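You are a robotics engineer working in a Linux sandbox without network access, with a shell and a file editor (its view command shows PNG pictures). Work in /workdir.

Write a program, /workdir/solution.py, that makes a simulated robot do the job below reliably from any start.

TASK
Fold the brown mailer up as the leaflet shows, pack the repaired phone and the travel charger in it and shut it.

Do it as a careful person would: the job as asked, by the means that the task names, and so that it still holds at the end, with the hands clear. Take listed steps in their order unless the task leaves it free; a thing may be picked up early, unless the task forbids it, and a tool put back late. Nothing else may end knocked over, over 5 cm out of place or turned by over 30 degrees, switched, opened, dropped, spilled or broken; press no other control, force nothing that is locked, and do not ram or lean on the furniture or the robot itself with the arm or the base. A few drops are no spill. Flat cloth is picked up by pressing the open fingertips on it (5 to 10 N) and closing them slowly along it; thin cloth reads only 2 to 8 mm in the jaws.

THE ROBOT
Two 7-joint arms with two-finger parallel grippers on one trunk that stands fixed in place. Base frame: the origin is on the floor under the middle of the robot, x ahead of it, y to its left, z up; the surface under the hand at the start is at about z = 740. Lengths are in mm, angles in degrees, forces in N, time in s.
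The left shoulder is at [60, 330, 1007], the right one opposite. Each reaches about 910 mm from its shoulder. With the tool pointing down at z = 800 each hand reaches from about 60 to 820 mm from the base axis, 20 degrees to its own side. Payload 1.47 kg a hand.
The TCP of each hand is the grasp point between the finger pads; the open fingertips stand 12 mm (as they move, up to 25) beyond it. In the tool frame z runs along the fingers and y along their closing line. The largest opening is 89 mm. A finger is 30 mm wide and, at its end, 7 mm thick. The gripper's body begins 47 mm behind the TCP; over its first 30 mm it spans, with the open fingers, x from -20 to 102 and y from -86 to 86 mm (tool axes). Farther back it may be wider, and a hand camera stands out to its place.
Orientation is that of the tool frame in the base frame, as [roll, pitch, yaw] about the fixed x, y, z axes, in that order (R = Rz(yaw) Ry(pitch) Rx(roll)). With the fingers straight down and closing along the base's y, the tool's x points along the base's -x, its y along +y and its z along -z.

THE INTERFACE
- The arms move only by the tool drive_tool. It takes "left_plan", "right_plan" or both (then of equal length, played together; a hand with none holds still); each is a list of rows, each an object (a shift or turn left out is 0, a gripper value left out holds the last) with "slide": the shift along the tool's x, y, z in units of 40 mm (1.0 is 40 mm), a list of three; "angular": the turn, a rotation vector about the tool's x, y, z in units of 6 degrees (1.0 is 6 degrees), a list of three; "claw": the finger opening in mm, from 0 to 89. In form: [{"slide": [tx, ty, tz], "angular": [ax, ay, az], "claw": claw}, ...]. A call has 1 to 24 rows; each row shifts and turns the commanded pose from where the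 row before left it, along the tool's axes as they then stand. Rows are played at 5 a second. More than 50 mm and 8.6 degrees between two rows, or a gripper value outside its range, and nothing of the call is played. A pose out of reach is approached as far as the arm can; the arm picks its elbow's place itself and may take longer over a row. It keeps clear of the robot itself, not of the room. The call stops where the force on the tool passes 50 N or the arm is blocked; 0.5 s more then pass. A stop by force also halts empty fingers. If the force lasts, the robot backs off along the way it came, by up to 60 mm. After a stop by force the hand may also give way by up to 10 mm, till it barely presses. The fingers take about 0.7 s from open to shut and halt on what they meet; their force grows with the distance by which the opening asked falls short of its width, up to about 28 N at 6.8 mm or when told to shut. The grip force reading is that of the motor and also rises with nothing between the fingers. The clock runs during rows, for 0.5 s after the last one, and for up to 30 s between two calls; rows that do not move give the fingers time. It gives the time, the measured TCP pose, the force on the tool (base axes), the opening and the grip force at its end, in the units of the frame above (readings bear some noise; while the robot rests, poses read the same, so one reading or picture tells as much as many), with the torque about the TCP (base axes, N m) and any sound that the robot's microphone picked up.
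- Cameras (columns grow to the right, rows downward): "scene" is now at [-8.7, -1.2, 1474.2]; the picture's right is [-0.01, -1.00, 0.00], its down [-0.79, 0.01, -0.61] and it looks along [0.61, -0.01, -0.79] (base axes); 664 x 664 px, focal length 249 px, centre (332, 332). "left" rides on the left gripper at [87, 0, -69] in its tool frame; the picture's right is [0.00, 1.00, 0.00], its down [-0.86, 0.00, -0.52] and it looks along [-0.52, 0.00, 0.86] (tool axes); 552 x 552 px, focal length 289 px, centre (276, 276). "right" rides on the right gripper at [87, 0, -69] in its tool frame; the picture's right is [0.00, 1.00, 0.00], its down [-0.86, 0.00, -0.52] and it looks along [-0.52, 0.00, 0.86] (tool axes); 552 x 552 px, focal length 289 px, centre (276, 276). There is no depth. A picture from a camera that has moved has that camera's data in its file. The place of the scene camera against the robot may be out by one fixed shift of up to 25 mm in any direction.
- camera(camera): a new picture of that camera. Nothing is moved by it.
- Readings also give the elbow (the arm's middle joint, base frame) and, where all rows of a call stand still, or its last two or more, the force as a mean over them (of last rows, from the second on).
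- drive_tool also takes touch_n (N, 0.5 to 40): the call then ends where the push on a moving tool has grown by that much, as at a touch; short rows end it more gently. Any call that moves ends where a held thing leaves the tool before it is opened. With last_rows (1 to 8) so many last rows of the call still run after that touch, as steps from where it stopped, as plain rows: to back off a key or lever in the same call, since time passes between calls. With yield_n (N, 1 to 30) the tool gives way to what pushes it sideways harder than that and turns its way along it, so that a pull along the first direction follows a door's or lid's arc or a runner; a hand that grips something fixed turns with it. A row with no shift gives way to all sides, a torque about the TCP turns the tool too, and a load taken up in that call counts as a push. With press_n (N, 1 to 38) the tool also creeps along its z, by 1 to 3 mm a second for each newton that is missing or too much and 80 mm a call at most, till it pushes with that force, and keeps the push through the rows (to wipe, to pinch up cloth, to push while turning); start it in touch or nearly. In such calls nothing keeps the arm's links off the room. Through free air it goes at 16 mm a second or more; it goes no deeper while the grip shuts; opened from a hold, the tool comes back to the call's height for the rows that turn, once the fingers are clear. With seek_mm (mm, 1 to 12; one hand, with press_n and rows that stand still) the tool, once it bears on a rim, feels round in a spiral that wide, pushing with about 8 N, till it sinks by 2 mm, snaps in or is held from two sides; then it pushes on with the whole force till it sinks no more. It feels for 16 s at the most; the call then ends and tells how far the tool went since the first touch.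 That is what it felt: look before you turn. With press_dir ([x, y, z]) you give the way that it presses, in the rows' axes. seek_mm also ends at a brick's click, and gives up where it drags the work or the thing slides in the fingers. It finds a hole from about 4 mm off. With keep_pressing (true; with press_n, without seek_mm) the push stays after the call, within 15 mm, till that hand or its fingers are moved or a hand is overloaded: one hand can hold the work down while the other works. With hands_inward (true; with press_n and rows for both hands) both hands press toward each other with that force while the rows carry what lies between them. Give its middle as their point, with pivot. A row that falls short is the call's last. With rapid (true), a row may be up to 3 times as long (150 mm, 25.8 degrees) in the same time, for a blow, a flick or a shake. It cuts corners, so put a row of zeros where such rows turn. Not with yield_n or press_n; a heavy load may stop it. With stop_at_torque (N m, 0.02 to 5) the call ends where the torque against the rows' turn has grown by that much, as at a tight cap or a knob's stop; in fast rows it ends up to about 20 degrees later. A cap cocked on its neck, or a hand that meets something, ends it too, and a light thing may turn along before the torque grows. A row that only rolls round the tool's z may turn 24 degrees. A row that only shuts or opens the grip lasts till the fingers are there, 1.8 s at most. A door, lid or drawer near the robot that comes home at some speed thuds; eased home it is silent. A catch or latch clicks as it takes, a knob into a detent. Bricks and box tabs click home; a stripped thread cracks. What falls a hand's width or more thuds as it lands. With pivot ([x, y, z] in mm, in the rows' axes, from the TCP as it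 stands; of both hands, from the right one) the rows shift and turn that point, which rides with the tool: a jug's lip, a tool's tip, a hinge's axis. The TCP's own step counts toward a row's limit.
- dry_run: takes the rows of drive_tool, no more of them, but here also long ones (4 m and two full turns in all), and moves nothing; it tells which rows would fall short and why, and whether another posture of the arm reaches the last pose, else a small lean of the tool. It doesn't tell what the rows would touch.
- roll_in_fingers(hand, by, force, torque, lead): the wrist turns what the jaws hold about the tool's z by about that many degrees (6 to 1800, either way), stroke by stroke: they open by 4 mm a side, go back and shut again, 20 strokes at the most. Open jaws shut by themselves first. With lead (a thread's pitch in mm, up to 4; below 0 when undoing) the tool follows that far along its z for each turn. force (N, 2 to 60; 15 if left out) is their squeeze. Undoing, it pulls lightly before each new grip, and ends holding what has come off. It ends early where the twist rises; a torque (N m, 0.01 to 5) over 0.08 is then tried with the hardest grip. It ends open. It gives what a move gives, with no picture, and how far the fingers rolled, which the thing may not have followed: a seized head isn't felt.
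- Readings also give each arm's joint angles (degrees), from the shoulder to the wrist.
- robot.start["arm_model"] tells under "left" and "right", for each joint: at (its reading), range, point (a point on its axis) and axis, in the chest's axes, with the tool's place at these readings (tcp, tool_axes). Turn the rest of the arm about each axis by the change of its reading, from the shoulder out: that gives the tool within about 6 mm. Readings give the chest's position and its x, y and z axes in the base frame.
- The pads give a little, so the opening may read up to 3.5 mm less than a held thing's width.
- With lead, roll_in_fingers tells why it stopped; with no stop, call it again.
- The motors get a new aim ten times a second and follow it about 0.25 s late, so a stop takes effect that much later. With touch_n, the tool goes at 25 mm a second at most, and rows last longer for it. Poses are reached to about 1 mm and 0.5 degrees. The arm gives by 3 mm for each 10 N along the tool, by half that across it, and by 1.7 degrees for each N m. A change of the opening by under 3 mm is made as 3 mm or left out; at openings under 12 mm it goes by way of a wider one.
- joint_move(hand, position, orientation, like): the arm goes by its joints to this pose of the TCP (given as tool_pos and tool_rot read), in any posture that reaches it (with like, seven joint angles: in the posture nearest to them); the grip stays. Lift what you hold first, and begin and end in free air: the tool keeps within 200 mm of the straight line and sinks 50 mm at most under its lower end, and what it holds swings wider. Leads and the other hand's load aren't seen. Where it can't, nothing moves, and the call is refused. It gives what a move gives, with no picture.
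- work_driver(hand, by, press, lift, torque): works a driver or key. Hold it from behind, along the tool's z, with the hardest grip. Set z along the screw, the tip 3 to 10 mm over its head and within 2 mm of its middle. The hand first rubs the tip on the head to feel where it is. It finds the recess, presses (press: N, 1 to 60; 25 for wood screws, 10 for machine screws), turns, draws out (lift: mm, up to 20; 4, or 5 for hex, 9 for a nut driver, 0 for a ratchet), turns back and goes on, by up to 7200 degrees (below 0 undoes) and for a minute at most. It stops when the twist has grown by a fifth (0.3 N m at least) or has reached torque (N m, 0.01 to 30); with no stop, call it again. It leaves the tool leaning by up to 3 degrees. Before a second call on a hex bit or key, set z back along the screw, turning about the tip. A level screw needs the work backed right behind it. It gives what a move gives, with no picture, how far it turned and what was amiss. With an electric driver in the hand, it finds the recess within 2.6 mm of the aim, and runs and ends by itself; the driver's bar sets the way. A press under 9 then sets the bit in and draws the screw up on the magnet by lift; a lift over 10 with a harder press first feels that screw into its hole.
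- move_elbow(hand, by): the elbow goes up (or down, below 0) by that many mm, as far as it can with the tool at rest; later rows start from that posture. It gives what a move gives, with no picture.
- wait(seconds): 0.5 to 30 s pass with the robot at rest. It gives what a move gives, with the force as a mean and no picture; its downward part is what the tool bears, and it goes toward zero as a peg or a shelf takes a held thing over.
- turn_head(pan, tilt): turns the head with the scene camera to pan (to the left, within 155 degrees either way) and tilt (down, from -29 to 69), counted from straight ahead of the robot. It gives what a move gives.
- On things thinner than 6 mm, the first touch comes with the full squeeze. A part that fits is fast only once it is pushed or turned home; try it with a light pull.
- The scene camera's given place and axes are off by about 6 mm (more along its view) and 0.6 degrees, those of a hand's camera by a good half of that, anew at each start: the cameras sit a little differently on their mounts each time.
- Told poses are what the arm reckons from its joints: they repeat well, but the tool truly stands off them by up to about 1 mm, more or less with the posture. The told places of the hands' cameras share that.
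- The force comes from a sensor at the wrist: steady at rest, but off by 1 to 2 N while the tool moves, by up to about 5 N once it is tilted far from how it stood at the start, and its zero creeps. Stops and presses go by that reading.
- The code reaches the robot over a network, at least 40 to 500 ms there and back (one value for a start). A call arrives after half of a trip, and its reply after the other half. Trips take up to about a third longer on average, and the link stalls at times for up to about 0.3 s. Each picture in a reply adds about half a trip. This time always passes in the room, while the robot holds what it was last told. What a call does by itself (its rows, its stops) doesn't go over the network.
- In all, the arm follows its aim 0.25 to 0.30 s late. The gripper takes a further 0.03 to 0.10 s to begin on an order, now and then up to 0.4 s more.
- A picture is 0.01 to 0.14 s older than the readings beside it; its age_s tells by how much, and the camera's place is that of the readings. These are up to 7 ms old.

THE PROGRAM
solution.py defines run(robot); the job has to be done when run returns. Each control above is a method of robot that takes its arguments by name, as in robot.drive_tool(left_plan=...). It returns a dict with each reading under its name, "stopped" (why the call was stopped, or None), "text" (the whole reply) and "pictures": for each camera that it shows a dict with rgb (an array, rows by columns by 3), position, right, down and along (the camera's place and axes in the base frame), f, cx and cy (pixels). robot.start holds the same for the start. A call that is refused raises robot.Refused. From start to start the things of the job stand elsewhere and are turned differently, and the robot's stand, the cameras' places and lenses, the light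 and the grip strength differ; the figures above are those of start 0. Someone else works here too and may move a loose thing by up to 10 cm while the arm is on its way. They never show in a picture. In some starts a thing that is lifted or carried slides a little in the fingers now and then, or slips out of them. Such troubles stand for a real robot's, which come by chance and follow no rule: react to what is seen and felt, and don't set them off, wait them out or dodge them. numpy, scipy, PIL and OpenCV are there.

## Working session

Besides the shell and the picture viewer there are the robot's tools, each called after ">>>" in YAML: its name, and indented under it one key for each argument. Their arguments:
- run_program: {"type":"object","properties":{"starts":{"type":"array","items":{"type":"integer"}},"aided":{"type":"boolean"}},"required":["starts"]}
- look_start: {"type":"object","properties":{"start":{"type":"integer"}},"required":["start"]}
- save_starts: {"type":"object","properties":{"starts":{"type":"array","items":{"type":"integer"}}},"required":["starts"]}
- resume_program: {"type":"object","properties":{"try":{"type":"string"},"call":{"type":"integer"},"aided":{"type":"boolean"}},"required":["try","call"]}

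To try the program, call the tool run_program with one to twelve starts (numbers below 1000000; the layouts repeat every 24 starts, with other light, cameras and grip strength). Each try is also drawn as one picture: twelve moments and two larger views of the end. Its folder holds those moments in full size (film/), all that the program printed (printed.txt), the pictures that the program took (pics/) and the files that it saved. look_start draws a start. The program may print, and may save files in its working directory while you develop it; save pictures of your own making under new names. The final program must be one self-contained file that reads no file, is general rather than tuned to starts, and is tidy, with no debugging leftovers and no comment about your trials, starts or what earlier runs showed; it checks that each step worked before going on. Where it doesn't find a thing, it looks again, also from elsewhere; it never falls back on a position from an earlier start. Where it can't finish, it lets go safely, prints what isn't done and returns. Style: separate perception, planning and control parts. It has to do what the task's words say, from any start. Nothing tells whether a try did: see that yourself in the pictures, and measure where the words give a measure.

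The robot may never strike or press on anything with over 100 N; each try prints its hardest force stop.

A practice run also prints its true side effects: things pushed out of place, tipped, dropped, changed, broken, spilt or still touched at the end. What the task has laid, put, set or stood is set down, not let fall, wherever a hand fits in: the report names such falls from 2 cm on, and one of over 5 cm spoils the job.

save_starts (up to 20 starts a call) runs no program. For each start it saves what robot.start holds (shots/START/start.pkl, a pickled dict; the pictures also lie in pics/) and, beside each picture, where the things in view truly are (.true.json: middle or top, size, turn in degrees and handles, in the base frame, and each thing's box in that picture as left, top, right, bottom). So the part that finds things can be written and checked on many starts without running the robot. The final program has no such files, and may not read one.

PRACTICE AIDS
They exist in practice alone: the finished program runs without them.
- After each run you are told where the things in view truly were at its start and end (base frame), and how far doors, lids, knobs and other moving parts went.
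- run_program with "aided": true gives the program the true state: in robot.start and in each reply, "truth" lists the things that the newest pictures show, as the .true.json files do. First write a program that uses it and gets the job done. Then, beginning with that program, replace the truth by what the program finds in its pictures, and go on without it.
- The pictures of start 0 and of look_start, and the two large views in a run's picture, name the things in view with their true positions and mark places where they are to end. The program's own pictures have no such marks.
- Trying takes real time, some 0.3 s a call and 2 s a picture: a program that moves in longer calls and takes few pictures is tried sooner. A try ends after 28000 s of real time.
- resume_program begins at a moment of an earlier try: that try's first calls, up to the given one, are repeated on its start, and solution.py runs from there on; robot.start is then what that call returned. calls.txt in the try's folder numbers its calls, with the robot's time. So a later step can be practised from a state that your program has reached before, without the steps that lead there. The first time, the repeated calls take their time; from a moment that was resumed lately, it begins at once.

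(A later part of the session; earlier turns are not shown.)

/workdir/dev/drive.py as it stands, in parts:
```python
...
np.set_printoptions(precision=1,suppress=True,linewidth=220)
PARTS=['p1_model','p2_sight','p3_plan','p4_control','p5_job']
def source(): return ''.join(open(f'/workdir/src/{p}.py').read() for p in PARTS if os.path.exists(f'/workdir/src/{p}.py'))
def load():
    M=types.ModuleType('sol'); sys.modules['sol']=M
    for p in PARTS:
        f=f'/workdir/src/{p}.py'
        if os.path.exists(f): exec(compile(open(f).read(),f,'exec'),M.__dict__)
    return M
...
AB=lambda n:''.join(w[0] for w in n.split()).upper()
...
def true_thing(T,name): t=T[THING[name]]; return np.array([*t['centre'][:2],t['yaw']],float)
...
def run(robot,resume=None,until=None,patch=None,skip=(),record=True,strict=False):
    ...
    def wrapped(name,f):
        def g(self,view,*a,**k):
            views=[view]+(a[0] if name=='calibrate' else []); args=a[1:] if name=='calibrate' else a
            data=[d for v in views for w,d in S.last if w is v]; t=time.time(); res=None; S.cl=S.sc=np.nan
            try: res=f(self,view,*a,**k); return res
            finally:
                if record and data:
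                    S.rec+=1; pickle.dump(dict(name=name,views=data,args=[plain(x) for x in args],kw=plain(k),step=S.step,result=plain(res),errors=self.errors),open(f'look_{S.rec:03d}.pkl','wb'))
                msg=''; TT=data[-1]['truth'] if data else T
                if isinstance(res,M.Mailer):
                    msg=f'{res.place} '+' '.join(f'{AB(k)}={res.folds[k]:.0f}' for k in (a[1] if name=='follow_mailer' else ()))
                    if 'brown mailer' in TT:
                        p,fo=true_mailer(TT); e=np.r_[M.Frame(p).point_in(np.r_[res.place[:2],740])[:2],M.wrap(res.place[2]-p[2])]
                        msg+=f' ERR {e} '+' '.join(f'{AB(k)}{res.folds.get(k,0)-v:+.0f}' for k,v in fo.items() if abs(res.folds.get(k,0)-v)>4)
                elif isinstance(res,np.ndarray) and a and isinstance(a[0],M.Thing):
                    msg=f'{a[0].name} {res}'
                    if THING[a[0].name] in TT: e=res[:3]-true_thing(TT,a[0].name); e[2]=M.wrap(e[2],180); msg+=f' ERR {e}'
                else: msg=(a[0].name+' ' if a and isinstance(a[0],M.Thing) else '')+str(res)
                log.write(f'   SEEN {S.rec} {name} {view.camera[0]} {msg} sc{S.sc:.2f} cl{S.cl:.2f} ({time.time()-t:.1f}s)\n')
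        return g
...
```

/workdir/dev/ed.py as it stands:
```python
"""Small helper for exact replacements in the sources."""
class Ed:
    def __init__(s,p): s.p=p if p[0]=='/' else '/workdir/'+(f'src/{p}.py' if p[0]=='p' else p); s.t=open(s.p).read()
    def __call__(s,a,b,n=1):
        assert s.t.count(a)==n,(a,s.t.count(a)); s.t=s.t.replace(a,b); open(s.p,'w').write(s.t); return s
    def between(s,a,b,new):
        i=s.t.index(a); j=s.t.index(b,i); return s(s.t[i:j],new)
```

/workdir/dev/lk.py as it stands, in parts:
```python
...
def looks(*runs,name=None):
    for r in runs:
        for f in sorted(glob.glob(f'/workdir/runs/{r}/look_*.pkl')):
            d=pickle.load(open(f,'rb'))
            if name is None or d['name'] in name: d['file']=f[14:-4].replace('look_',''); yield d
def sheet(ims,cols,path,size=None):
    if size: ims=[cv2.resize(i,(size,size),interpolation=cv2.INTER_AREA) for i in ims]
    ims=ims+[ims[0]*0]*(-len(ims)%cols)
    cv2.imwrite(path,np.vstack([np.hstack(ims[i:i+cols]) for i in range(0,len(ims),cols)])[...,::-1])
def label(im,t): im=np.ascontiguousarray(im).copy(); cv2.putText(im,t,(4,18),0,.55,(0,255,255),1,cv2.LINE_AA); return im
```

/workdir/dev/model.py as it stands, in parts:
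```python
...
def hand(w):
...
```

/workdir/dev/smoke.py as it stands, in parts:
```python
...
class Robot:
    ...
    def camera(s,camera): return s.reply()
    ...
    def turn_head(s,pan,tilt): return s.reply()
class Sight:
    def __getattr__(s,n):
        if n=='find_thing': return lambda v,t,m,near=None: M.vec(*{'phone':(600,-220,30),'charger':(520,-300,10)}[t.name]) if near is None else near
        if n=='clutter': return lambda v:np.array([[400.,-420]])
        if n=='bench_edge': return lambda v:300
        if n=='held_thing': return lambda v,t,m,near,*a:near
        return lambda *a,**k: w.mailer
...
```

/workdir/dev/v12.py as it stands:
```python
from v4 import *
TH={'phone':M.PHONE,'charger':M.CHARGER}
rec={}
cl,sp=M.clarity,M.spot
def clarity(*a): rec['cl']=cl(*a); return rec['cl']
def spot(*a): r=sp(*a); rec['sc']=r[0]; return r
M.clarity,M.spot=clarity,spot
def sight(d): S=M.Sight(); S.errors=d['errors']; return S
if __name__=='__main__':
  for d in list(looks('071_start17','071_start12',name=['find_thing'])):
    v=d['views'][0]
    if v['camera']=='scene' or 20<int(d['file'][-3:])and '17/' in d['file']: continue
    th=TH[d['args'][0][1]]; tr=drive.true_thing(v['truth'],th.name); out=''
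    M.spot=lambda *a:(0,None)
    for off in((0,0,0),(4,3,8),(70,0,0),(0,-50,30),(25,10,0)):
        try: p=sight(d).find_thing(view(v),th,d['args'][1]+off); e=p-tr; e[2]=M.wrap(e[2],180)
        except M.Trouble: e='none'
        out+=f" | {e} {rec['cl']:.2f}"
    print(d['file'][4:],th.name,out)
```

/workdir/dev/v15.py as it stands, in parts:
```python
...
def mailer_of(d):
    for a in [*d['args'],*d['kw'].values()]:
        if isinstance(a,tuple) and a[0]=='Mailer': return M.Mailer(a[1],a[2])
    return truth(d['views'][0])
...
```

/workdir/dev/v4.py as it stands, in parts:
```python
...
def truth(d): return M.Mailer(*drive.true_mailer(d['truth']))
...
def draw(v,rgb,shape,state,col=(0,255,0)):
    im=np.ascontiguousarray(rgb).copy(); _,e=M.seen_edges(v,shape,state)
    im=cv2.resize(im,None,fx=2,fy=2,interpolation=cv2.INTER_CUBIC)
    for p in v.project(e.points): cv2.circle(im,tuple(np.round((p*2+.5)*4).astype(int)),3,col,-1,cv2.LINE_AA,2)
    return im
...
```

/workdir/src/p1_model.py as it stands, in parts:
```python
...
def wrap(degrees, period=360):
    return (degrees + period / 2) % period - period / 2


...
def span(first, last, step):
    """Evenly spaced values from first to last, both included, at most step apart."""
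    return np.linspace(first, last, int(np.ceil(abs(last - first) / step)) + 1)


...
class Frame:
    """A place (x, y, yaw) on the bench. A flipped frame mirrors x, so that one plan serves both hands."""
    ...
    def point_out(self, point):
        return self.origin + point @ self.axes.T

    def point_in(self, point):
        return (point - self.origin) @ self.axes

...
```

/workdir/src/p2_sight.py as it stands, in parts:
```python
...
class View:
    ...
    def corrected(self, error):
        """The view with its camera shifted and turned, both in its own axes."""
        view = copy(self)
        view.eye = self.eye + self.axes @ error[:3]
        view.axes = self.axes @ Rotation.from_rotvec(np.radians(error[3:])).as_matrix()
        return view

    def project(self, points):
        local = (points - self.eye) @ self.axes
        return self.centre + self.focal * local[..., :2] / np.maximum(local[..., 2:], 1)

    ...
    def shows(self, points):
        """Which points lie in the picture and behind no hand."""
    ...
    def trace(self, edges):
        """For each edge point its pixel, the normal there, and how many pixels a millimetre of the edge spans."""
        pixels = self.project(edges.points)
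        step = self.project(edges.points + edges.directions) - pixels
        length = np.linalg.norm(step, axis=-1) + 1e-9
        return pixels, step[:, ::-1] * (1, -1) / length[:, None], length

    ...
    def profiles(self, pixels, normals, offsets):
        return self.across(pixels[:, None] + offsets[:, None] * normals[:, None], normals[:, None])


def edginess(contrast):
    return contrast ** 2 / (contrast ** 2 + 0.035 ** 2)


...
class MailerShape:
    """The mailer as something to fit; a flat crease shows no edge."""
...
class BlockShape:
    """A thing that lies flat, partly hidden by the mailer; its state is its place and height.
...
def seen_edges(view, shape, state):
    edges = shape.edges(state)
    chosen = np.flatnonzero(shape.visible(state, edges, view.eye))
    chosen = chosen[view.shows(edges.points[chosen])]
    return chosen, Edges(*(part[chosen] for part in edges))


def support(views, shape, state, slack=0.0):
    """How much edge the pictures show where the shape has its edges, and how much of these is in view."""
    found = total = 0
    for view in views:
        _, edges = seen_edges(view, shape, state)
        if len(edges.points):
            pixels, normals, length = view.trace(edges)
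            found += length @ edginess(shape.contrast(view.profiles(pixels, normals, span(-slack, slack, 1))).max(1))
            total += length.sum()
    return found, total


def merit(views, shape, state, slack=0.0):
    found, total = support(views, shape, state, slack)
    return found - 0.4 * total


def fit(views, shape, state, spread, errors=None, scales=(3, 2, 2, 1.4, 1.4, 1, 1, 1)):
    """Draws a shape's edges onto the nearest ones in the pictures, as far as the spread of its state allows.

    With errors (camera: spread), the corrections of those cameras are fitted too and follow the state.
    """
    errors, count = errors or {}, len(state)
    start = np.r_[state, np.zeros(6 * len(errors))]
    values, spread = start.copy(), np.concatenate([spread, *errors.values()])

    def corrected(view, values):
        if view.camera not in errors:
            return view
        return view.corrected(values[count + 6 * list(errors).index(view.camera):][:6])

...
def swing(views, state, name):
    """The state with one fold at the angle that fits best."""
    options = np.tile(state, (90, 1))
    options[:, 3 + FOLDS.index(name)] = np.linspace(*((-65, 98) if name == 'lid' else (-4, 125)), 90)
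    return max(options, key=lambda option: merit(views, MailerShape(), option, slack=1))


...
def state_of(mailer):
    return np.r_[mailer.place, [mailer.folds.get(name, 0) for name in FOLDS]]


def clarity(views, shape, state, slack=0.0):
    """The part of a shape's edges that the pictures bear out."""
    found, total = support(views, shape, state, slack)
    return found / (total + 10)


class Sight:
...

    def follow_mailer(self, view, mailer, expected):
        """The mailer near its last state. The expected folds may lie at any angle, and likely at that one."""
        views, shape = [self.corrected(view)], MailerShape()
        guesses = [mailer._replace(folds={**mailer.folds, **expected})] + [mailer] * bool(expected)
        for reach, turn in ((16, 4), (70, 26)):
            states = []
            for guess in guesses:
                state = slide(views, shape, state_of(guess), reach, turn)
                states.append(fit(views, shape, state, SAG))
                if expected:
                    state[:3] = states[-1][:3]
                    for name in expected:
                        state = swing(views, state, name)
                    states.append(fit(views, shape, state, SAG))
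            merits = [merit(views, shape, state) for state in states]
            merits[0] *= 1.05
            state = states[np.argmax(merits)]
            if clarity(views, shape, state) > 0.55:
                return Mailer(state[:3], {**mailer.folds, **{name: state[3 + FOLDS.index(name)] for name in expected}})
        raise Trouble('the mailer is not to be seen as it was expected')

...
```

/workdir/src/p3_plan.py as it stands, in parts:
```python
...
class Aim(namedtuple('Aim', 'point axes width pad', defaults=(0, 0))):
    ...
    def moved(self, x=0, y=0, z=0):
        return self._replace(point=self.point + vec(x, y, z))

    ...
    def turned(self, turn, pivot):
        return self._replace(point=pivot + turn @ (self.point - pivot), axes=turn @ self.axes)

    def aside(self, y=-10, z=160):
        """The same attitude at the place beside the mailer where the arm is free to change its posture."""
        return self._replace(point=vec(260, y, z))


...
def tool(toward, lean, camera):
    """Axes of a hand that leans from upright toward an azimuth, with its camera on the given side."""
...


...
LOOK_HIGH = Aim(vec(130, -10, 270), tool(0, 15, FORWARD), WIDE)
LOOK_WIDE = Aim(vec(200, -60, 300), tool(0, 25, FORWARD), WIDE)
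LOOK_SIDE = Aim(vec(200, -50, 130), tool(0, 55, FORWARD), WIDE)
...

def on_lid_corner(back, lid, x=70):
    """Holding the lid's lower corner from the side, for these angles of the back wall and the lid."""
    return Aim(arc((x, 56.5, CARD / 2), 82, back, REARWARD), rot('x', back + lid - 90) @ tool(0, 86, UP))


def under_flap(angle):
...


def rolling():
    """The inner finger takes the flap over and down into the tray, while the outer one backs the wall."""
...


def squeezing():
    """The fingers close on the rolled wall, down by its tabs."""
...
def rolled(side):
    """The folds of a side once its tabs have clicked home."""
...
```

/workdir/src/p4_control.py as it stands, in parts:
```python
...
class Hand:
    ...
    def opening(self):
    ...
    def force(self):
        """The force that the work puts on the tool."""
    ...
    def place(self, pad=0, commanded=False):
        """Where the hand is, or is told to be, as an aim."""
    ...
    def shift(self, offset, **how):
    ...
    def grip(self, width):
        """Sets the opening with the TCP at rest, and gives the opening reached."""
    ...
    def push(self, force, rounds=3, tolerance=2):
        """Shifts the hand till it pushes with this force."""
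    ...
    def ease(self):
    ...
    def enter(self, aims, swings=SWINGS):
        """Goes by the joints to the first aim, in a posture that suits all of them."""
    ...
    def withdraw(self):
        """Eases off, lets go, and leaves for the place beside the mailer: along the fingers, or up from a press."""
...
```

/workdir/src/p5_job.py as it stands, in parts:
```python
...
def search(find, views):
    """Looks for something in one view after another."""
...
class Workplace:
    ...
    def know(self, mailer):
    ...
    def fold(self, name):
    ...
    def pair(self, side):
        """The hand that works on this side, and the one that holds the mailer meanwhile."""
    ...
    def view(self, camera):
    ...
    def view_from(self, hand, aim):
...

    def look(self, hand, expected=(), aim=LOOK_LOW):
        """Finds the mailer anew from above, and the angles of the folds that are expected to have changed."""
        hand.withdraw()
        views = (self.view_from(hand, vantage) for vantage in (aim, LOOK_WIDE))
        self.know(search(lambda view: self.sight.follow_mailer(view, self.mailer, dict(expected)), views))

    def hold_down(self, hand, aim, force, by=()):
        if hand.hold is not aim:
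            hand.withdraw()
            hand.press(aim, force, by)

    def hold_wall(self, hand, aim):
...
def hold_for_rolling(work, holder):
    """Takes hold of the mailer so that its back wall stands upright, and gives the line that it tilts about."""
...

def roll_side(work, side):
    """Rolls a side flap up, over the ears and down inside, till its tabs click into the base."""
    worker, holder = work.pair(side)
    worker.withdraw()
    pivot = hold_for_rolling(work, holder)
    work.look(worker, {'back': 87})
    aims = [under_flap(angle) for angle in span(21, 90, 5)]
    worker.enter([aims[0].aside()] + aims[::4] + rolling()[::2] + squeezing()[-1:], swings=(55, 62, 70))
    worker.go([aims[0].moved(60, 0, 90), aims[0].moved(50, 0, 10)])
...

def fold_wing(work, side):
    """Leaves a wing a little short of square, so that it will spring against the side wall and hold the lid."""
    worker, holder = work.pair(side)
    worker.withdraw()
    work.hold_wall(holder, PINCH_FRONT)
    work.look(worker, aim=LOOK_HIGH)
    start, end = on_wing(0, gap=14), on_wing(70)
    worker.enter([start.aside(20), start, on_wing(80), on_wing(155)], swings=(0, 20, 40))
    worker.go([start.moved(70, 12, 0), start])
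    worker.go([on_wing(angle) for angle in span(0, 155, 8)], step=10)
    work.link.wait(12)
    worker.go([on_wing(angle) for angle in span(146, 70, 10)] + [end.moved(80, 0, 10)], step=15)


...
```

```bash
cd /workdir; awk '/=== raise the front/{n++} n>=1' runs/074_start10/log.txt | grep -E "===|SEEN|wait|F=" | cut -c1-200; for r in 14 15; do awk '/=== roll the right/{n++} /=== roll the left/{n=0} n==1' runs/074_start$r/log.txt | grep -E "roll_side" | tail -9 | cut -c1-230; echo; done
```

```text
=== raise the front wall (resume at 341)
348 t716 push_front:326 drive r[ 64.9 -23.5  36.5] w0 F[ 0.9 -7.5  4.7] [lF[ 2  5 33]] F=140 LFE=-8 RFE=-8 
349 t729 push_front:327 wait [lF[ 2  5 33]] LFE=-11 RFE=-11 
350 t732 push_front:329 drive r[ 65.9 -93.6  63.5] w0 F[ 0.1  0.4 -0.3] [lF[ 2  5 33]] F=83 LFE=-1 RFE=-1 
   SEEN 40 follow_mailer r [445.6  -8.  -88.2] F=74 ERR [ 1.9 -2.4  0.8] F-10 scnan cl0.82 (1.8s)
=== raise the front wall (resume at 360)
367 t771 push_front:326 drive r[ 64.8 -23.   36.9] w0 F[ 0.5 -5.1  4.3] [lF[ 2  4 34]] F=139 LFE=-7 RFE=-7 
368 t784 push_front:327 wait [lF[ 2  4 34]] LFE=-9 RFE=-9 
369 t787 push_front:329 drive r[ 65.  -93.5  63.7] w0 F[-0.1  0.4  0.3] [lF[ 2  4 34]] F=83 LFE=-1 RFE=-1 
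   SEEN 41 follow_mailer r [445.8  -8.  -88.2] F=73 ERR [ 2.  -1.2  0.8] F-10 scnan cl0.81 (1.8s)
=== raise the front wall (resume at 379)
386 t827 push_front:326 drive r[ 65.2 -23.3  37. ] w0 F[ 0.8 -5.5  4.1] [lF[ 2  3 34]] F=139 LFE=-7 RFE=-7 
387 t840 push_front:327 wait [lF[ 2  4 34]] LFE=-9 RFE=-9 box=(-2,1,0) 
388 t844 push_front:329 drive r[ 65.9 -94.3  63.8] w0 F[-0.1  0.5 -0.3] [lF[ 2  3 34]] F=83 LFE=-1 RFE=-1 
   SEEN 42 follow_mailer r [445.5  -8.2 -88.2] F=74 ERR [ 2.2 -1.6  0.8] F-10 scnan cl0.81 (1.8s)
451 t898 roll_side:392 drive l[72.1 66.5 85.7] w3 F[ 3.1  0.1 10.2] L=3 RO=13 box=(-2,4,-1) tilt=2 
452 t899 roll_side:392 drive l[72.1 66.3 85.7] w3 F[-0.1  1.  11.4]  
453 t903 roll_side:394 drive r[ 97.8 -10.  105.7] w0 F[ 0.4 -0.2 -0.1] [lF[ 0  0 12]] RFE=89 RBE=89 RO=88 tilt=1 
454 t907 roll_side:395 drive r[ 83.4 -10.2  30.7] w43 F[-0.8  0.2  2.2] [lF[ 0  1 12]] B=86 RT=88 RI=51 box=(-2,3,-1) tilt=0 
455 t910 roll_side:397 drive r[ 94.6 -10.2  13.2] w9 F[-3.5  1.7 -0.4] [lF[-1  0 12]] F=84 RFE=90 RBE=90 RO=90 RT=70 RI=110 box=(-1,3,0) 
456 t912 roll_side:400 drive r[ 94.7 -10.1  13.1] w9 F[-3.7  1.6 -0.3] [lF[-1  0 12]] RT=71 
457 t912 roll_side:400 drive r[ 94.7 -10.1  13.1] w9 F[-3.7  1.7 -0.5] [lF[-1  0 12]]  
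458 t914 roll_side:403 drive r[ 94.6 -10.1  13. ] w10 F[-0.4 -1.2 10.1] [lF[-1  1 11]] RI=109 
459 t915 roll_side:403 drive r[94.5 -9.8 10.8] w10 F[ 0.4 -2.3 13.9] [lF[-1  0 11]] RT=80 RI=100 heard: click, click

457 t854 roll_side:391 drive l[72.8 63.8 86. ] w3 F[ 0.1 -0.1  0.5] B=88 L=2 LO=1 RO=14 RT=7 RI=6 box=(-2,1,0) tilt=2 
458 t855 roll_side:392 drive l[72.5 64.5 85.8] w3 F[ 1.9  0.7 12. ] L=3 RO=13 box=(-2,1,-1) 
459 t859 roll_side:394 drive r[ 97.3  -9.6 105.3] w0 F[ 0.9 -0.3  0. ] [lF[ 2  0 12]] B=87 L=2 RFE=89 RBE=89 RO=88 box=(-2,2,0) tilt=1 
460 t864 roll_side:395 drive r[82.8 -8.8 30.7] w46 F[-0.3 -0.1  2.5] [lF[ 2  1 12]] F=85 B=86 L=3 LW=1 RBE=90 RO=90 RT=93 RI=44 box=(-2,1,-1) tilt=0 
461 t867 roll_side:397 drive r[92.1 -8.6 14. ] w14 F[-3.4 -0.9  5.2] [lF[ 1  1 11]] LW=0 RFE=90 RT=70 RI=105 box=(-1,1,-1) 
462 t868 roll_side:400 drive r[94.  -8.5 13.6] w11 F[-3.7  0.2  2.8] [lF[ 0  0 11]] RT=71 RI=109 box=(0,1,0) 
463 t869 roll_side:400 drive r[94.8 -8.5 13.1] w9 F[-1. -0.  3.] [lF[ 0  0 11]] RT=77 RI=104 
464 t870 roll_side:400 drive r[94.7 -8.5 13.1] w10 F[-1.2  0.2  2.9] [lF[ 0  0 11]] RI=103 
465 t871 roll_side:403 drive r[94.7 -8.1 10.8] w10 F[ 0.4 -0.8  6.4] [lF[ 0 -1 11]] F=86 L=2 RT=80 RI=100 heard: click, click
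```

```bash
cd /workdir/dev; cat lk.py; cat v15.py | head -40; cd ..; python - <<'E'
import glob,re
for f in sorted(glob.glob('/workdir/runs/07[234]_*/log.txt')):
    t=open(f).read(); out=f[14:-8]
    for s in re.split(r'^=== ',t,flags=re.M):
        if not s.startswith('roll'): continue
        B=None; L=s.split('\n'); last=[]
        for l in L:
            g=re.search(r' B=(\d+)',l)
            if g and 'SEEN' not in l: B=g.group(1)
            m=re.search(r'roll_side:\d+ drive [rl]\[\s*(\S+)\s+\S+\s+(\S+?)\s*\] w(\d+) F\[\s*\S+\s+\S+\s+(\S+?)\s*\]',l)
            if m and 88<float(m.group(1))<99 and float(m.group(2))<16: last.append((m.group(2),m.group(3),round(float(m.group(4))),B,l.count('click')))
        out+=f' | {s[9]} B{last[-1][3]} z{last[-1][0]} w{last[-1][1]} F{[x[2] for x in last[2:]]} c{sum(x[4] for x in last)}'
    print(out)
E
```

```text
import pickle,glob,cv2,numpy as np
def looks(*runs,name=None):
    for r in runs:
        for f in sorted(glob.glob(f'/workdir/runs/{r}/look_*.pkl')):
            d=pickle.load(open(f,'rb'))
            if name is None or d['name'] in name: d['file']=f[14:-4].replace('look_',''); yield d
def sheet(ims,cols,path,size=None):
    if size: ims=[cv2.resize(i,(size,size),interpolation=cv2.INTER_AREA) for i in ims]
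    ims=ims+[ims[0]*0]*(-len(ims)%cols)
    cv2.imwrite(path,np.vstack([np.hstack(ims[i:i+cols]) for i in range(0,len(ims),cols)])[...,::-1])
def label(im,t): im=np.ascontiguousarray(im).copy(); cv2.putText(im,t,(4,18),0,.55,(0,255,255),1,cv2.LINE_AA); return im
from v12 import *
import sys
def clarity(*a,**k): rec['cl']=cl(*a,**k); return rec['cl']
M.clarity=clarity
def mailer_of(d):
    for a in [*d['args'],*d['kw'].values()]:
        if isinstance(a,tuple) and a[0]=='Mailer': return M.Mailer(a[1],a[2])
    return truth(d['views'][0])
def test(D,show=False):
    E=[]
    for d in D:
        v=d['views'][0]; th=TH[d['args'][0][1]]; tr=drive.true_thing(v['truth'],th.name); m=mailer_of(d); arrs=[np.r_[a[:2],tr[2]+M.wrap(a[2]-tr[2],180)] for a in d['args'] if isinstance(a,np.ndarray)]; rec['sc']=np.nan
        try:
            if d['name']=='find_thing': p=sight(d).find_thing(view(v),th,m,*arrs)
            else: p=sight(d).held_thing(view(v),th,m,np.r_[tr[:2],arrs[0][2]]+np.r_[0,np.random.uniform(-8,8),0],80)
            e=np.r_[M.Frame(tr).point_in(np.r_[p[:2],740])[:2],M.wrap(p[2]-tr[2],180)]
        except M.Trouble: e=np.full(3,np.nan)
        E.append(e)
        if show: print(d['file'][4:],d['name'][:4],v['camera'][0],th.name[:2],e,f"sc{rec['sc']:.2f} cl{rec['cl']:.2f}")
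    return np.array(E)
if __name__=='__main__':
    D=list(looks('072_start17','072_start12','071_start12',name=['find_thing','held_thing']))
    P=[d for d in D if d['args'][0][1]=='phone' and d['views'][0]['camera']!='scene']
    for M.GAIN in (.25,.4,.6,1):
        E=test(P); print(M.GAIN,np.sqrt(np.nanmean(E**2,0)).round(2),np.nanmax(abs(E),0),np.isnan(E[:,0]).sum())
    M.GAIN=.5
    test([d for d in D if d['args'][0][1]=='phone' and (d['views'][0]['camera']!='scene' or int(d['file'][-3:])<10)],True)
072_start12 | r B86 z11.3 w10 F[-1, 0, 6] c2 | l B88 z12.1 w9 F[6] c2
072_start17 | r B85 z6.9 w9 F[0, 1, 1, 6, 6] c2 | l B88 z14.2 w10 F[1, 2, 1] c2
073_start0 | r B85 z2.6 w10 F[-1, 10, 19, 3, 12] c2 | l B88 z6.6 w9 F[2, 13, 23, 12] c2
073_start1 | r B86 z2.9 w9 F[2, 12, 23, 6] c2 | l B88 z12.4 w10 F[3, 7] c2
073_start13 | r B88 z12.1 w9 F[1, 0, 9] c2 | l B88 z14.5 w10 F[0, 1] c2
073_start4 | r B86 z2.6 w9 F[-1, 5, 5, 5, 11] c2 | l B88 z13.6 w10 F[1, 3, 3] c2
073_start5 | r B86 z2.6 w9 F[2, 13, 24, 31, 15] c2 | l B88 z13.9 w9 F[2, 2, 2] c2
073_start8 | r B86 z2.5 w9 F[2, 8, 9, 5, 15] c2 | l B88 z14.7 w10 F[5, 3] c2
074_start0 | r B86 z3. w9 F[3, 10, 10, 11, 12] c2 | l B88 z12.9 w10 F[5, 12] c2
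074_start1 | r B86 z2.4 w9 F[1, 7, 7, 7, 12, 24] c2 | l B88 z13. w10 F[5, 7] c2
074_start10
074_start14 | r B86 z10.8 w10 F[0, 10, 14] c2 | l B88 z13.6 w10 F[1, 0, 0] c2
074_start15 | r B86 z10.8 w10 F[3, 3, 6] c2 | l B88 z3.8 w9 F[3, 4, 3, 9, 6, 5] c2
074_start4 | r B84 z1.9 w10 F[0, 4, 4, 5, 12, 22, 33] c0 | r B83 z2.1 w10 F[0, 4, 5, 5, 13, 23, 31] c0 | r B83 z2. w10 F[0, 4, 4, 4, 14, 24, 32] c0
074_start6 | r B88 z11.9 w10 F[3, 8] c2 | l B88 z11.9 w9 F[0, 5] c2
074_start7 | r B88 z7.1 w9 F[1, 4, 4] c2 | l B88 z14. w10 F[0, 0] c2
```

```bash
cd /workdir/dev; cat v12.py | head -30; cat v4.py | head -40
```

```text
from v4 import *
TH={'phone':M.PHONE,'charger':M.CHARGER}
rec={}
cl,sp=M.clarity,M.spot
def clarity(*a): rec['cl']=cl(*a); return rec['cl']
def spot(*a): r=sp(*a); rec['sc']=r[0]; return r
M.clarity,M.spot=clarity,spot
def sight(d): S=M.Sight(); S.errors=d['errors']; return S
if __name__=='__main__':
  for d in list(looks('071_start17','071_start12',name=['find_thing'])):
    v=d['views'][0]
    if v['camera']=='scene' or 20<int(d['file'][-3:])and '17/' in d['file']: continue
    th=TH[d['args'][0][1]]; tr=drive.true_thing(v['truth'],th.name); out=''
    M.spot=lambda *a:(0,None)
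    for off in((0,0,0),(4,3,8),(70,0,0),(0,-50,30),(25,10,0)):
        try: p=sight(d).find_thing(view(v),th,d['args'][1]+off); e=p-tr; e[2]=M.wrap(e[2],180)
        except M.Trouble: e='none'
        out+=f" | {e} {rec['cl']:.2f}"
    print(d['file'][4:],th.name,out)
from lk import *
import drive,time,sys
M=drive.load()
def view(d): return M.View(d['camera'],d['picture'],d['hands'])
def truth(d): return M.Mailer(*drive.true_mailer(d['truth']))
def err(m,t):
    e=np.r_[M.Frame(t.place).point_in(np.r_[m.place[:2],740])[:2],M.wrap(m.place[2]-t.place[2])]
    return f'{e} '+' '.join(f'{drive.AB(k)}{m.folds.get(k,0)-v:+.0f}' for k,v in t.folds.items() if abs(m.folds.get(k,0)-v)>3)
def draw(v,rgb,shape,state,col=(0,255,0)):
    im=np.ascontiguousarray(rgb).copy(); _,e=M.seen_edges(v,shape,state)
    im=cv2.resize(im,None,fx=2,fy=2,interpolation=cv2.INTER_CUBIC)
    for p in v.project(e.points): cv2.circle(im,tuple(np.round((p*2+.5)*4).astype(int)),3,col,-1,cv2.LINE_AA,2)
    return im
def calibrated(run):
    L=list(looks(run)); c=[i for i,d in enumerate(L) if d['name']=='calibrate'][0]
    sc=[d for d in L[:c] if d['name']=='find_mailer'][-1]['views'][0]
    S=M.Sight(); t=time.time(); b=S.find_blank(view(sc)); tr=truth(L[c]['views'][0]); print('blank',err(b,tr))
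    vs=[view(v) for v in L[c]['views']]+[view(sc)]
    m=S.calibrate(vs[-1],vs[:-1],b); print('calibrated',err(m,tr),f'{time.time()-t:.1f}s',{k:v.round(2) for k,v in S.errors.items()})
    print('clarity',[round(M.clarity([S.corrected(v)],M.MailerShape(),M.state_of(m)),2) for v in vs])
    return S,m,L[c]['views']+[sc]
if __name__=='__main__':
    for run in('069_start3','069_start12','064_start12'):
        S,m,D=calibrated(run)
    sheet([cv2.resize(draw(S.corrected(view(d)),d['picture']['rgb'],M.MailerShape(),M.state_of(m)),(660,660),interpolation=cv2.INTER_AREA) for d in D[:6]],3,'a.png')
```

```bash
cd /workdir/dev; cat > v19.py <<'E'
from v15 import *
import collections
d=pickle.load(open('/workdir/runs/074_start10/look_040.pkl','rb')); v=d['views'][0]; V=sight(d).corrected(view(v)); t=truth(v)
print(d['errors'],d['args'][0][1:],d['args'][1],t.folds['front'],t.folds['back'])
res=M.Mailer(*d['result'][1:])
a=draw(V,v['picture']['rgb'],M.MailerShape(),M.state_of(res)); b=draw(V,v['picture']['rgb'],M.MailerShape(),M.state_of(t)); c=cv2.resize(np.ascontiguousarray(v['picture']['rgb']),None,fx=2,fy=2,interpolation=cv2.INTER_CUBIC)
p=(V.project(M.Frame(t.place).point_out(np.array([[0,-56,30.]])))[0]*2).astype(int); print(p)
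cut=lambda im:im[max(0,p[1]-330):p[1]+330,max(0,p[0]-190):p[0]+190]
cv2.imwrite('a.png',np.hstack([cut(c),cut(a),cut(b)])[...,::-1])
for f in range(66,94,3):
    st=M.state_of(t); st[3+M.FOLDS.index('front')]=f; q=M.fit([V],M.MailerShape(),st,M.SAG); print(f,round(q[3+M.FOLDS.index('front')],1),round(M.merit([V],M.MailerShape(),q)),end=' | ')
print()
E=collections.defaultdict(list)
for d in looks('07[234]_start*',name=['follow_mailer']):
    if d['result'] is None or not d['args'][1]: continue
    t=truth(d['views'][0])
    for k in d['args'][1]:
        if k in t.folds: E[(d['step'][:22],drive.AB(k))].append(d['result'][2][k]-t.folds[k])
for k,e in E.items(): e=np.array(e); print(k,len(e),f'mean {e.mean():.1f} sd {e.std():.1f} [{e.min():.0f},{e.max():.0f}]')
E
python v19.py
```

```text
{'scene': array([-4.3,  3.6,  7.8, -0.1,  0.1,  0.3]), 'left': array([ 1.2, -0.6, -7.7,  0.4,  0.1, -0. ]), 'right': array([ 1.6, -1.8, -1.8,  0. , -0. ,  0.1])} (array([448. ,  -7.1, -88.7]), {'back': np.float64(78.98351540130311), 'front': np.float64(45.39051467420607)}) {'front': 84} 83.4 79.3
[714 388]
66 70.1 188 | 69 73.6 216 | 72 73.5 216 | 75 75.1 197 | 78 79.2 174 | 81 82.5 201 | 84 82.7 200 | 87 82.9 201 | 90 84.8 183 | 93 93.8 149 | 
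('loosen the back wall', 'B') 16 mean 0.7 sd 0.6 [-0,2]
('raise the back wall', 'B') 32 mean -0.3 sd 0.3 [-1,0]
('loosen the front wall', 'F') 18 mean -1.0 sd 0.2 [-1,-1]
('raise the front wall', 'F') 18 mean -2.2 sd 3.5 [-10,-0]
('fold the right ears in', 'RBE') 15 mean 0.3 sd 0.5 [-0,2]
('fold the right ears in', 'RFE') 15 mean -0.3 sd 0.3 [-1,0]
('fold the right ears in', 'F') 15 mean -0.8 sd 0.7 [-2,1]
('fold the right ears in', 'B') 15 mean 1.2 sd 0.5 [1,2]
('fold the left ears in', 'LBE') 15 mean 0.1 sd 0.7 [-1,2]
('fold the left ears in', 'LFE') 15 mean -0.5 sd 0.2 [-1,-0]
('fold the left ears in', 'F') 15 mean -0.8 sd 0.5 [-2,0]
('fold the left ears in', 'B') 15 mean 1.0 sd 0.3 [0,2]
('set the front wall upr', 'F') 15 mean -0.4 sd 0.2 [-1,-0]
('roll the right wall in', 'B') 17 mean 0.8 sd 0.4 [-0,2]
('roll the left wall in', 'B') 14 mean 0.5 sd 0.3 [0,1]
('fold the left wing in', 'LW') 14 mean -0.1 sd 0.6 [-1,1]
('fold the right wing in', 'RW') 14 mean 0.4 sd 0.8 [-1,2]
('fold the tuck flap', 'L') 28 mean 0.1 sd 0.8 [-2,2]
('fold the tuck flap', 'T') 28 mean 0.2 sd 0.6 [-1,1]
('pack the phone and the', 'L') 40 mean -0.1 sd 0.3 [-1,0]
('shut the lid', 'L') 29 mean -0.2 sd 3.8 [-4,19]
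('shut the lid', 'T') 8 mean -1.3 sd 1.2 [-3,0]
```

View /workdir/dev/a.png

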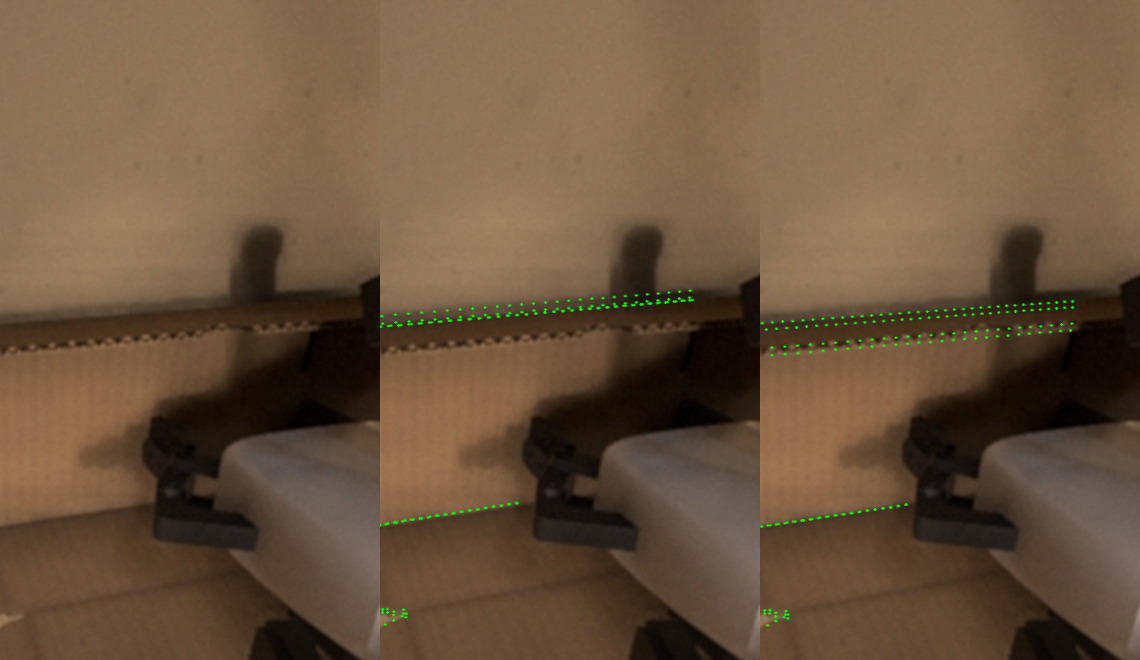

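```bash
cd /workdir/dev; python - <<'E'
from ed import Ed
e=Ed('p2_sight')
e.between('def support(views','def fit(views','''def support(view, shape, state, slack):
    """The trace of a shape's edges in a view, and for each point of it how much of an edge the picture shows."""
    pixels, normals, length = view.trace(seen_edges(view, shape, state)[1])
    contrast = shape.contrast(view.profiles(pixels, normals, span(-slack, slack, 1)))
    return pixels, normals, length, edginess(contrast.max(1))


def clarity(views, shape, state, slack=0):
    """The part of a shape's edges that the pictures bear out."""
    _, _, length, shown = map(np.concatenate, zip(*(support(view, shape, state, slack) for view in views)))
    return length @ shown / (length.sum() + 10)


def merit(views, state, slack=0):
    """How much speaks for a state of the mailer. Edges that fall on one another in a picture count once."""
    total = 0
    for view in views:
        pixels, normals, length, shown = support(view, MailerShape(), state, slack)
        x, y = (pixels - pixels[:, None]).transpose(2, 0, 1)
        across, along = x * normals[:, :1] + y * normals[:, 1:], x * normals[:, 1:] - y * normals[:, :1]
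        overlap = (np.exp(-0.5 * across ** 2) * (np.abs(along) < 2.5 * length[:, None])).sum(1)
        total += length / overlap @ (shown - 0.4)
    return total


''')
e.between('def clarity(views, shape, state, slack=0.0)','class Sight','')
e("merit(views, MailerShape(), option, slack=1)","merit(views, option, slack=1)")
e("merits = [merit(views, shape, state) for state in states]","merits = [merit(views, state) for state in states]")
e("def follow_mailer(self, view, mailer, expected):","def follow_mailer(self, views, mailer, expected):")
e("        views, shape = [self.corrected(view)], MailerShape()\n        guesses","        views, shape = [self.corrected(view) for view in views], MailerShape()\n        guesses")
e=Ed('p3_plan')
e("LOOK_WIDE = Aim(vec(200, -60, 300)","LOOK_WIDE = Aim(vec(200, -95, 300)")
e('''def on_lid_corner(back, lid, x=70):
    """Holding the lid's lower corner from the side, for these angles of the back wall and the lid."""
    return Aim(arc((x, 56.5, CARD / 2), 82, back, REARWARD), rot('x', back + lid - 90) @ tool(0, 86, UP))''',
'''BACK_CREASE = vec(70, 56.5, CARD / 2)


def on_lid_corner(back, lid):
    """Holding the lid's lower corner from the side, for these angles of the back wall and the lid."""
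    return Aim(arc(BACK_CREASE, 82, back, REARWARD), rot('x', back + lid - 90) @ tool(0, 86, UP))''')
e=Ed('p5_job')
e.between('    def look(self, hand','    def hold_down','''    def look(self, hand, expected=(), aim=LOOK_LOW):
        """Finds the mailer anew, and the folds that are expected at new angles. A surprise takes a second view."""
        hand.withdraw()
        views, expected = [self.view_from(hand, aim)], dict(expected)
        with suppress(Trouble):
            mailer = self.sight.follow_mailer(views, self.mailer, expected)
            if all(abs(mailer.folds[name] - angle) < 7 for name, angle in expected.items()):
                return self.know(mailer)
        self.know(self.sight.follow_mailer(views + [self.view_from(hand, LOOK_WIDE)], self.mailer, expected))

''')
e.between('def roll_side(work','def fold_wing','''def press_tabs_home(work, worker):
    """Pushes the rolled wall down, and again with a firm grip if need be. True once both of its tabs have clicked."""
    due = 2 * len(work.latched) + 2
    for firm in (False, True):
        if firm:
            worker.ease()
            worker.grip(18)
            worker.shift((0, 0, 24 - worker.place().point[2]), step=6)
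            worker.grip(0)
        for _ in range(6):
            if work.link.clicks < due and worker.force()[2] < 30:
                worker.shift((0, 0, -4), step=2)
        if work.link.clicks >= due:
            return True
    return False


def roll_side(work, side):
    """Rolls a side flap up, over the ears and down inside, till its tabs click into the base."""
    worker, holder = work.pair(side)
    worker.withdraw()
    pivot = hold_for_rolling(work, holder)
    work.look(worker, {'back': 87})
    aims = [under_flap(angle) for angle in span(21, 90, 5)]
    worker.enter([aims[0].aside()] + aims[::4] + rolling()[::2] + squeezing()[-1:], swings=(55, 62, 70))
    worker.go([aims[0].moved(60, 0, 90), aims[0].moved(50, 0, 10)])
    holder.ease()
    level = holder.place(commanded=True)
    holder.go([level.turned(rot('y', np.degrees(66 / (226 + pivot[0]))), pivot)], step=12, turn=3)
    worker.go(aims[:1])
    holder.go([level], step=10, turn=3)
    holder.push((0, 0, -12))
    if not work.latched:  # a leaning back wall would lift its ear against the rolled wall
        holder.go([holder.place(commanded=True).turned(rot('x', 90 - work.fold('back')), BACK_CREASE)], step=3)
    worker.go(aims, step=12)
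    worker.go(rolling(), step=6)
    worker.hold, worker.pinching = PINCH_SIDE.moved(), True
    worker.go(squeezing(), step=3)
    for lean in (4, 8, 0, -5, 6, 0):
        if worker.opening() > 11 or lean == 0:
            worker.go([worker.place(commanded=True)._replace(axes=tool(0, lean, FORWARD))], turn=2)
    if press_tabs_home(work, worker):
        work.latched.add(side)
        work.know(work.mailer._replace(folds={**work.mailer.folds, **TRAY, **rolled(side)}))


''')
e=Ed('dev/drive.py')
e("views=[view]+(a[0] if name=='calibrate' else []);","views=view if isinstance(view,list) else [view]+(a[0] if name=='calibrate' else []);")
e("{name} {view.camera[0]} {msg}","{name} {\"\".join(v.camera[0] for v in views)} {msg}")
E
sed -i "s/f'   SEEN {S.rec} {name} {\"\".join/f'   SEEN {S.rec} {name} {str().join/" drive.py
cat > v20.py <<'E'
"""Replays all recorded mailer looks with the present code."""
from v15 import *
import collections
from multiprocessing import Pool
def one(d):
    t=truth(d['views'][-1]); m=M.Mailer(*d['args'][0][1:]); ex=d['args'][1]
    try: q=sight(d).follow_mailer([view(v) for v in d['views']],m,ex)
    except M.Trouble: return d['file'],d['step'],None,None
    e=np.r_[M.Frame(t.place).point_in(np.r_[q.place[:2],740])[:2],M.wrap(q.place[2]-t.place[2])]
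    return d['file'],d['step'],e,{drive.AB(k):q.folds[k]-t.folds[k] for k in ex if k in t.folds}
if __name__=='__main__':
    D=[d for d in looks(*sys.argv[1:],name=['follow_mailer']) if d['result'] is not None and d['args'][1]]
    with Pool(4) as p: R=p.map(one,D,4)
    E=collections.defaultdict(list)
    for f,s,e,fo in R:
        if e is None: print('LOST',f,s); continue
        if max(map(abs,fo.values()),default=0)>3.5 or abs(e[:2]).max()>3.5: print(f,s,e,{k:round(v) for k,v in fo.items()})
        for k,v in fo.items(): E[k].append(v)
    print(len(R),{k:f'{np.mean(v):.1f}±{np.std(v):.1f}' for k,v in E.items()})
E
nproc; time OMP_NUM_THREADS=1 python v20.py '074_start*'
```

```text
2
074_start15/067 shut the lid [-1.5  3.5 -0.2] {'L': 0}
134 {'B': '0.5±0.7', 'F': '-0.7±0.4', 'RBE': '0.3±0.4', 'RFE': '-0.4±0.2', 'LBE': '-0.1±0.6', 'LFE': '-0.5±0.2', 'LW': '-0.4±0.3', 'RW': '0.3±1.0', 'L': '-0.4±1.1', 'T': '0.1±1.1'}
real	6m30.796s
user	12m17.621s
sys	0m28.177s
```

```bash
cd /workdir; for r in 4 7; do echo == $r; awk '/=== bring/{n=1} /=== loosen/{n=0} n' runs/074_start$r/log.txt | grep -E "find_thing|TROUBLE|close_in|carry:|take:|out of reach" | grep -v -E "joint|phone \[" | cut -c1-170 | head -26; done
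```

```text
== 4
57 t85 close_in:166 drive r[ 667.2 -152.8   53.7] w69 F[-0.4 -0.1  0.1]  
59 t88 close_in:166 drive r[ 668.3 -153.2    7.1] w69 F[ 0.2  0.  -0.2]  
60 t90 take:181 drive r[ 668.5 -153.3    3.3] w49 F[-0.9 -0.3  2.1] phone=(668,-152,8,25,t0) 
61 t93 carry:211 drive r[ 655.6 -210.5   33.1] w49 F[ 0.2 -0.2 -1.2] phone=(654,-211,38,90,t0) 
62 t94 carry:213 drive r[ 655.5 -210.4   21.7] w49 F[-0.2  0.6 -0.8] phone=(654,-211,26,90,t0) 
63 t96 carry:213 drive r[ 655.2 -209.9    3.3] w49 F[-0.1 -0.8  0.9] phone=(654,-210,8,90,t0) touch
64 t96 carry:220 drive r[ 655.2 -210.1    6.4] w65 F[ 0.4 -0.6  0.6] phone=(654,-211,8,90,t0) 
65 t98 carry:222 drive r[ 655.3 -210.1  157.1] w65 F[ 0.3 -0.7  1. ]  
   SEEN 9 find_thing s charger [ 820.2 -130.8   58.7] ERR [ 2.2 -1.8 -6.3] sc0.99 cl0.52 (0.2s)
71 t117 take:177 drive r[ 382.8 -389.8  220. ] w89 F[-0.2  0.4  0. ] box=(1,1,1) 
   SEEN 11 find_thing r charger [ 815.9 -128.4   64.9] ERR [-2.1  0.6 -0.1] sc0.97 cl0.80 (0.1s)
78 t126 close_in:166 drive r[ 793.5 -118.4   52.5] w58 F[ 0.1  0.2 -0.2]  
   SEEN 12 find_thing r charger None sc0.63 cl0.70 (0.1s)
   TROUBLE the charger is not to be seen
   SEEN 14 find_thing s charger [ 820.2 -130.8   58.7] ERR [ 2.2 -1.8 -6.3] sc0.99 cl0.52 (0.2s)
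86 t150 take:177 drive r[ 383.1 -390.2  219.9] w89 F[0.1 0.1 0.1] box=(0,1,1) 
   SEEN 16 find_thing r charger [ 815.6 -127.9   65. ] ERR [-2.4  1.1  0. ] sc0.98 cl0.80 (0.1s)
93 t162 close_in:166 drive r[ 792.4 -117.7   54.5] w58 F[0.2 0.  0.4]  
   SEEN 17 find_thing r charger None sc0.61 cl0.69 (0.1s)
   TROUBLE the charger is not to be seen
   SEEN 19 find_thing s charger [ 820.2 -130.9   58.7] ERR [ 2.2 -1.9 -6.3] sc0.99 cl0.52 (0.2s)
101 t186 take:177 drive r[ 383.1 -390.2  220.2] w89 F[-0.3  0.1  0.1]  
   SEEN 21 find_thing r charger [ 816.3 -128.5   65.1] ERR [-1.7  0.5  0.1] sc0.97 cl0.80 (0.1s)
108 t194 close_in:166 drive r[ 792.8 -117.5   53.1] w58 F[-0.3  0.1  0.8]  
   SEEN 22 find_thing r charger None sc0.63 cl0.71 (0.1s)
   TROUBLE the charger is not to be seen
== 7
56 t81 close_in:166 drive r[ 558.  -203.    52.7] w69 F[ 0.3  0.2 -0.1]  
58 t84 close_in:166 drive r[ 559.2 -203.6    8.4] w69 F[-0.3 -0.5 -0.1]  
59 t86 take:181 drive r[ 559.2 -203.8    4.3] w49 F[-0.4 -0.4 -0.2] phone=(559,-205,8,-59,t0) 
60 t88 carry:211 drive r[ 610.6 -210.3   33.9] w49 F[-0.3 -0.4 -1.2] phone=(610,-211,38,-90,t1) 
61 t89 carry:213 drive r[ 610.5 -209.8   22.9] w49 F[-0.2 -0.5 -1.2] phone=(610,-211,27,-90,t0) 
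62 t90 carry:213 drive r[ 610.1 -210.5    4.3] w49 F[-0.7  0.2  2.4] phone=(610,-211,8,-90,t0) touch
63 t92 carry:220 drive r[ 610.1 -210.6    7.5] w65 F[-0.1  0.   1.1]  
64 t94 carry:222 drive r[ 609.6 -209.3  157.4] w65 F[-0.2 -0.2  1.1]  
   SEEN 9 find_thing s charger [537.  -78.7 218.2] ERR [ 3.   1.3 -3.8] sc0.98 cl0.64 (0.2s)
70 t103 take:177 drive r[ 360.4 -389.9  219. ] w89 F[-0.1  0.2  0.1] box=(-3,-0,0) 
   SEEN 11 find_thing r charger [534.4 -78.2 222.9] ERR [0.4 1.8 0.9] sc0.98 cl0.83 (0.0s)
76 t110 close_in:166 drive r[533.7 -76.7  51.6] w58 F[0.  0.9 0.5]  
   SEEN 12 find_thing r charger None sc0.64 cl0.59 (0.1s)
   TROUBLE the charger is not to be seen
   SEEN 14 find_thing s charger [537.  -78.7 218.3] ERR [ 3.   1.3 -3.7] sc0.98 cl0.64 (0.2s)
82 t120 take:177 drive r[ 360.1 -389.9  220.2] w89 F[0.  0.2 0.2]  
   SEEN 16 find_thing r charger [534.7 -78.3 222.9] ERR [0.7 1.7 0.9] sc0.99 cl0.83 (0.1s)
88 t128 close_in:166 drive r[536.3 -77.8  51.7] w58 F[-0.1 -0.1  0.2]  
   SEEN 17 find_thing r charger [534.5 -78.7 221.9] ERR [ 0.5  1.3 -0.1] sc0.69 cl0.78 (0.1s)
90 t131 close_in:166 drive r[533.9 -78.5   7. ] w58 F[ 0.1  0.5 -0.1]  
91 t133 take:181 drive r[533.8 -79.3   4. ] w38 F[ 0.   0.2 -0.2] charger=(535,-80,10,41,t0) 
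92 t136 carry:211 drive r[ 503.6 -285.    33.3] w38 F[ 0.3  0.5 -0.7] charger=(505,-285,40,90,t0) 
93 t136 carry:213 drive r[ 504.3 -285.6   21.7] w38 F[ 0.2  0.2 -0.1] charger=(505,-286,28,89,t0) 
94 t138 carry:213 drive r[ 505.  -285.2    3.7] w38 F[-0.2 -0.1  0.5] charger=(506,-286,10,89,t0) touch
95 t140 carry:220 drive r[ 505.  -285.3    5.8] w54 F[-0.1 -0.1 -0.2]  
96 t141 carry:222 drive r[ 504.7 -285.8  155.9] w54 F[-0.2  0.1  0.1]  
```

```bash
cd /workdir/dev; grep -h -E "charger None|fingers came|out of reach" -B3 ../runs/074_start{15,1}/log.txt | cut -c1-190; grep -n -E "out of reach" -B6 ../runs/074_start7/log.txt | cut -c1-210|head -12; cat > v21.py <<'E'
from v15 import *
ims=[]
for d in looks('074_start*',name=['find_thing']):
    v=d['views'][0]
    if d['result'] is None and d['args'][0][1]=='charger' and v['camera']!='scene' and d['file'][-3:] not in('017','022'):
        tr=drive.true_thing(v['truth'],'charger'); V=sight(d).corrected(view(v)); sh=M.BlockShape(M.CHARGER,mailer_of(d)); near=[a for a in d['args'] if isinstance(a,np.ndarray)]
        print(d['file'],tr,near)
        im=draw(V,v['picture']['rgb'],sh,np.r_[tr,0]); ims.append(label(im[300:1000,200:900],d['file']))
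sheet(ims,3,'a.png',400)
E
python v21.py
```

```text
   SEEN 56 find_thing r charger [ 540.4 -352.4  220.1] ERR [ 0.4 -0.4  0.1] sc0.84 cl0.80 (0.1s)
663 t1239 close_in:166 drive r[ 540.8 -351.5   57.8] w72 F[-0.1  0.1  0. ]  
664 t1239 view:39 camer  
   SEEN 57 find_thing r charger None sc0.71 cl0.70 (0.1s)
--
724 t1503 view:39 camer  
   SEEN 68 find_thing r charger [ 459.  -284.9  269.2] ERR [-1.  -0.9 -0.8] sc0.99 cl0.86 (0.1s)
725 t1506 close_in:166 drive r[ 459.8 -283.4   20. ] w72 F[-0.3  1.   1.2] charger=(404,-257,10,92,t0) touch
   TROUBLE the fingers came down on the charger
154-121 t183 bring_to_station:253 joint l[436.6 355.8 172.1] w0 F[ 0.1 -0.2  0.3] q[-106   46  114  135  -43   74   28] box=(-0,1,-0) 
155-122 t184 bring_to_station:253 joint l[500.4 322.2 137.6] w0 F[ 0.   0.4 -0.2] q[-85  36  95 126 -40  64  28]  
156-123 t186 bring_to_station:253 joint l[545.4 288.4 103. ] w0 F[-0.2  0.2 -0.3] q[-63  32  75 119 -38  57  32]  
157-124 t187 bring_to_station:253 drive l[544.3 288.5  12. ] w0 F[-0.1 -0.4 -0.1]  
158-125 t188 bring_to_station:253 drive l[544.4 288.7   3. ] w0 F[ 0.1 -0.2  0.8] box=(-1,-0,-0) touch
159-126 t200 bring_to_station:253 drive l[-136.6  190.7    2.5] w0 F[-4.8 -4.  13. ] r[ -48.  -141.6    2.4] w0 F[-5.7  1.6 13.8] box=(52,23,54) 
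160:127 t201 bring_to_station:253 drive r[ -44.8 -138.1   81. ] w0 F[ 0.1 -0.   0. ]  right hand out of reach, approached as far as the arm can: row 3 (row 3: the arm is stretched; short by 21.0 mm and 0.0 degr
161:   TROUBLE the right hand was stopped: right hand out of reach, approached as far as the arm can: row 3 (row 3: the arm is stretched; short by 21.0 mm and 0.0 degrees)
162:128 t203 free_hands:73 drive r[-62.9 211.3 110.7] w0 F[0.6 0.4 1. ]  right hand out of reach, approached as far as the arm can: row 1 (row 1: the arm is stretched; short by 10.0 mm and 0.0 degrees)
074_start15/057 [ 540. -352.   40.] [array([ 540.4, -352.4,  220.1])]
074_start4/012 [ 818. -129. -115.] [array([ 815.9, -128.4,   64.9])]
074_start7/012 [534. -80.  42.] [array([534.4, -78.2, 222.9])]
```

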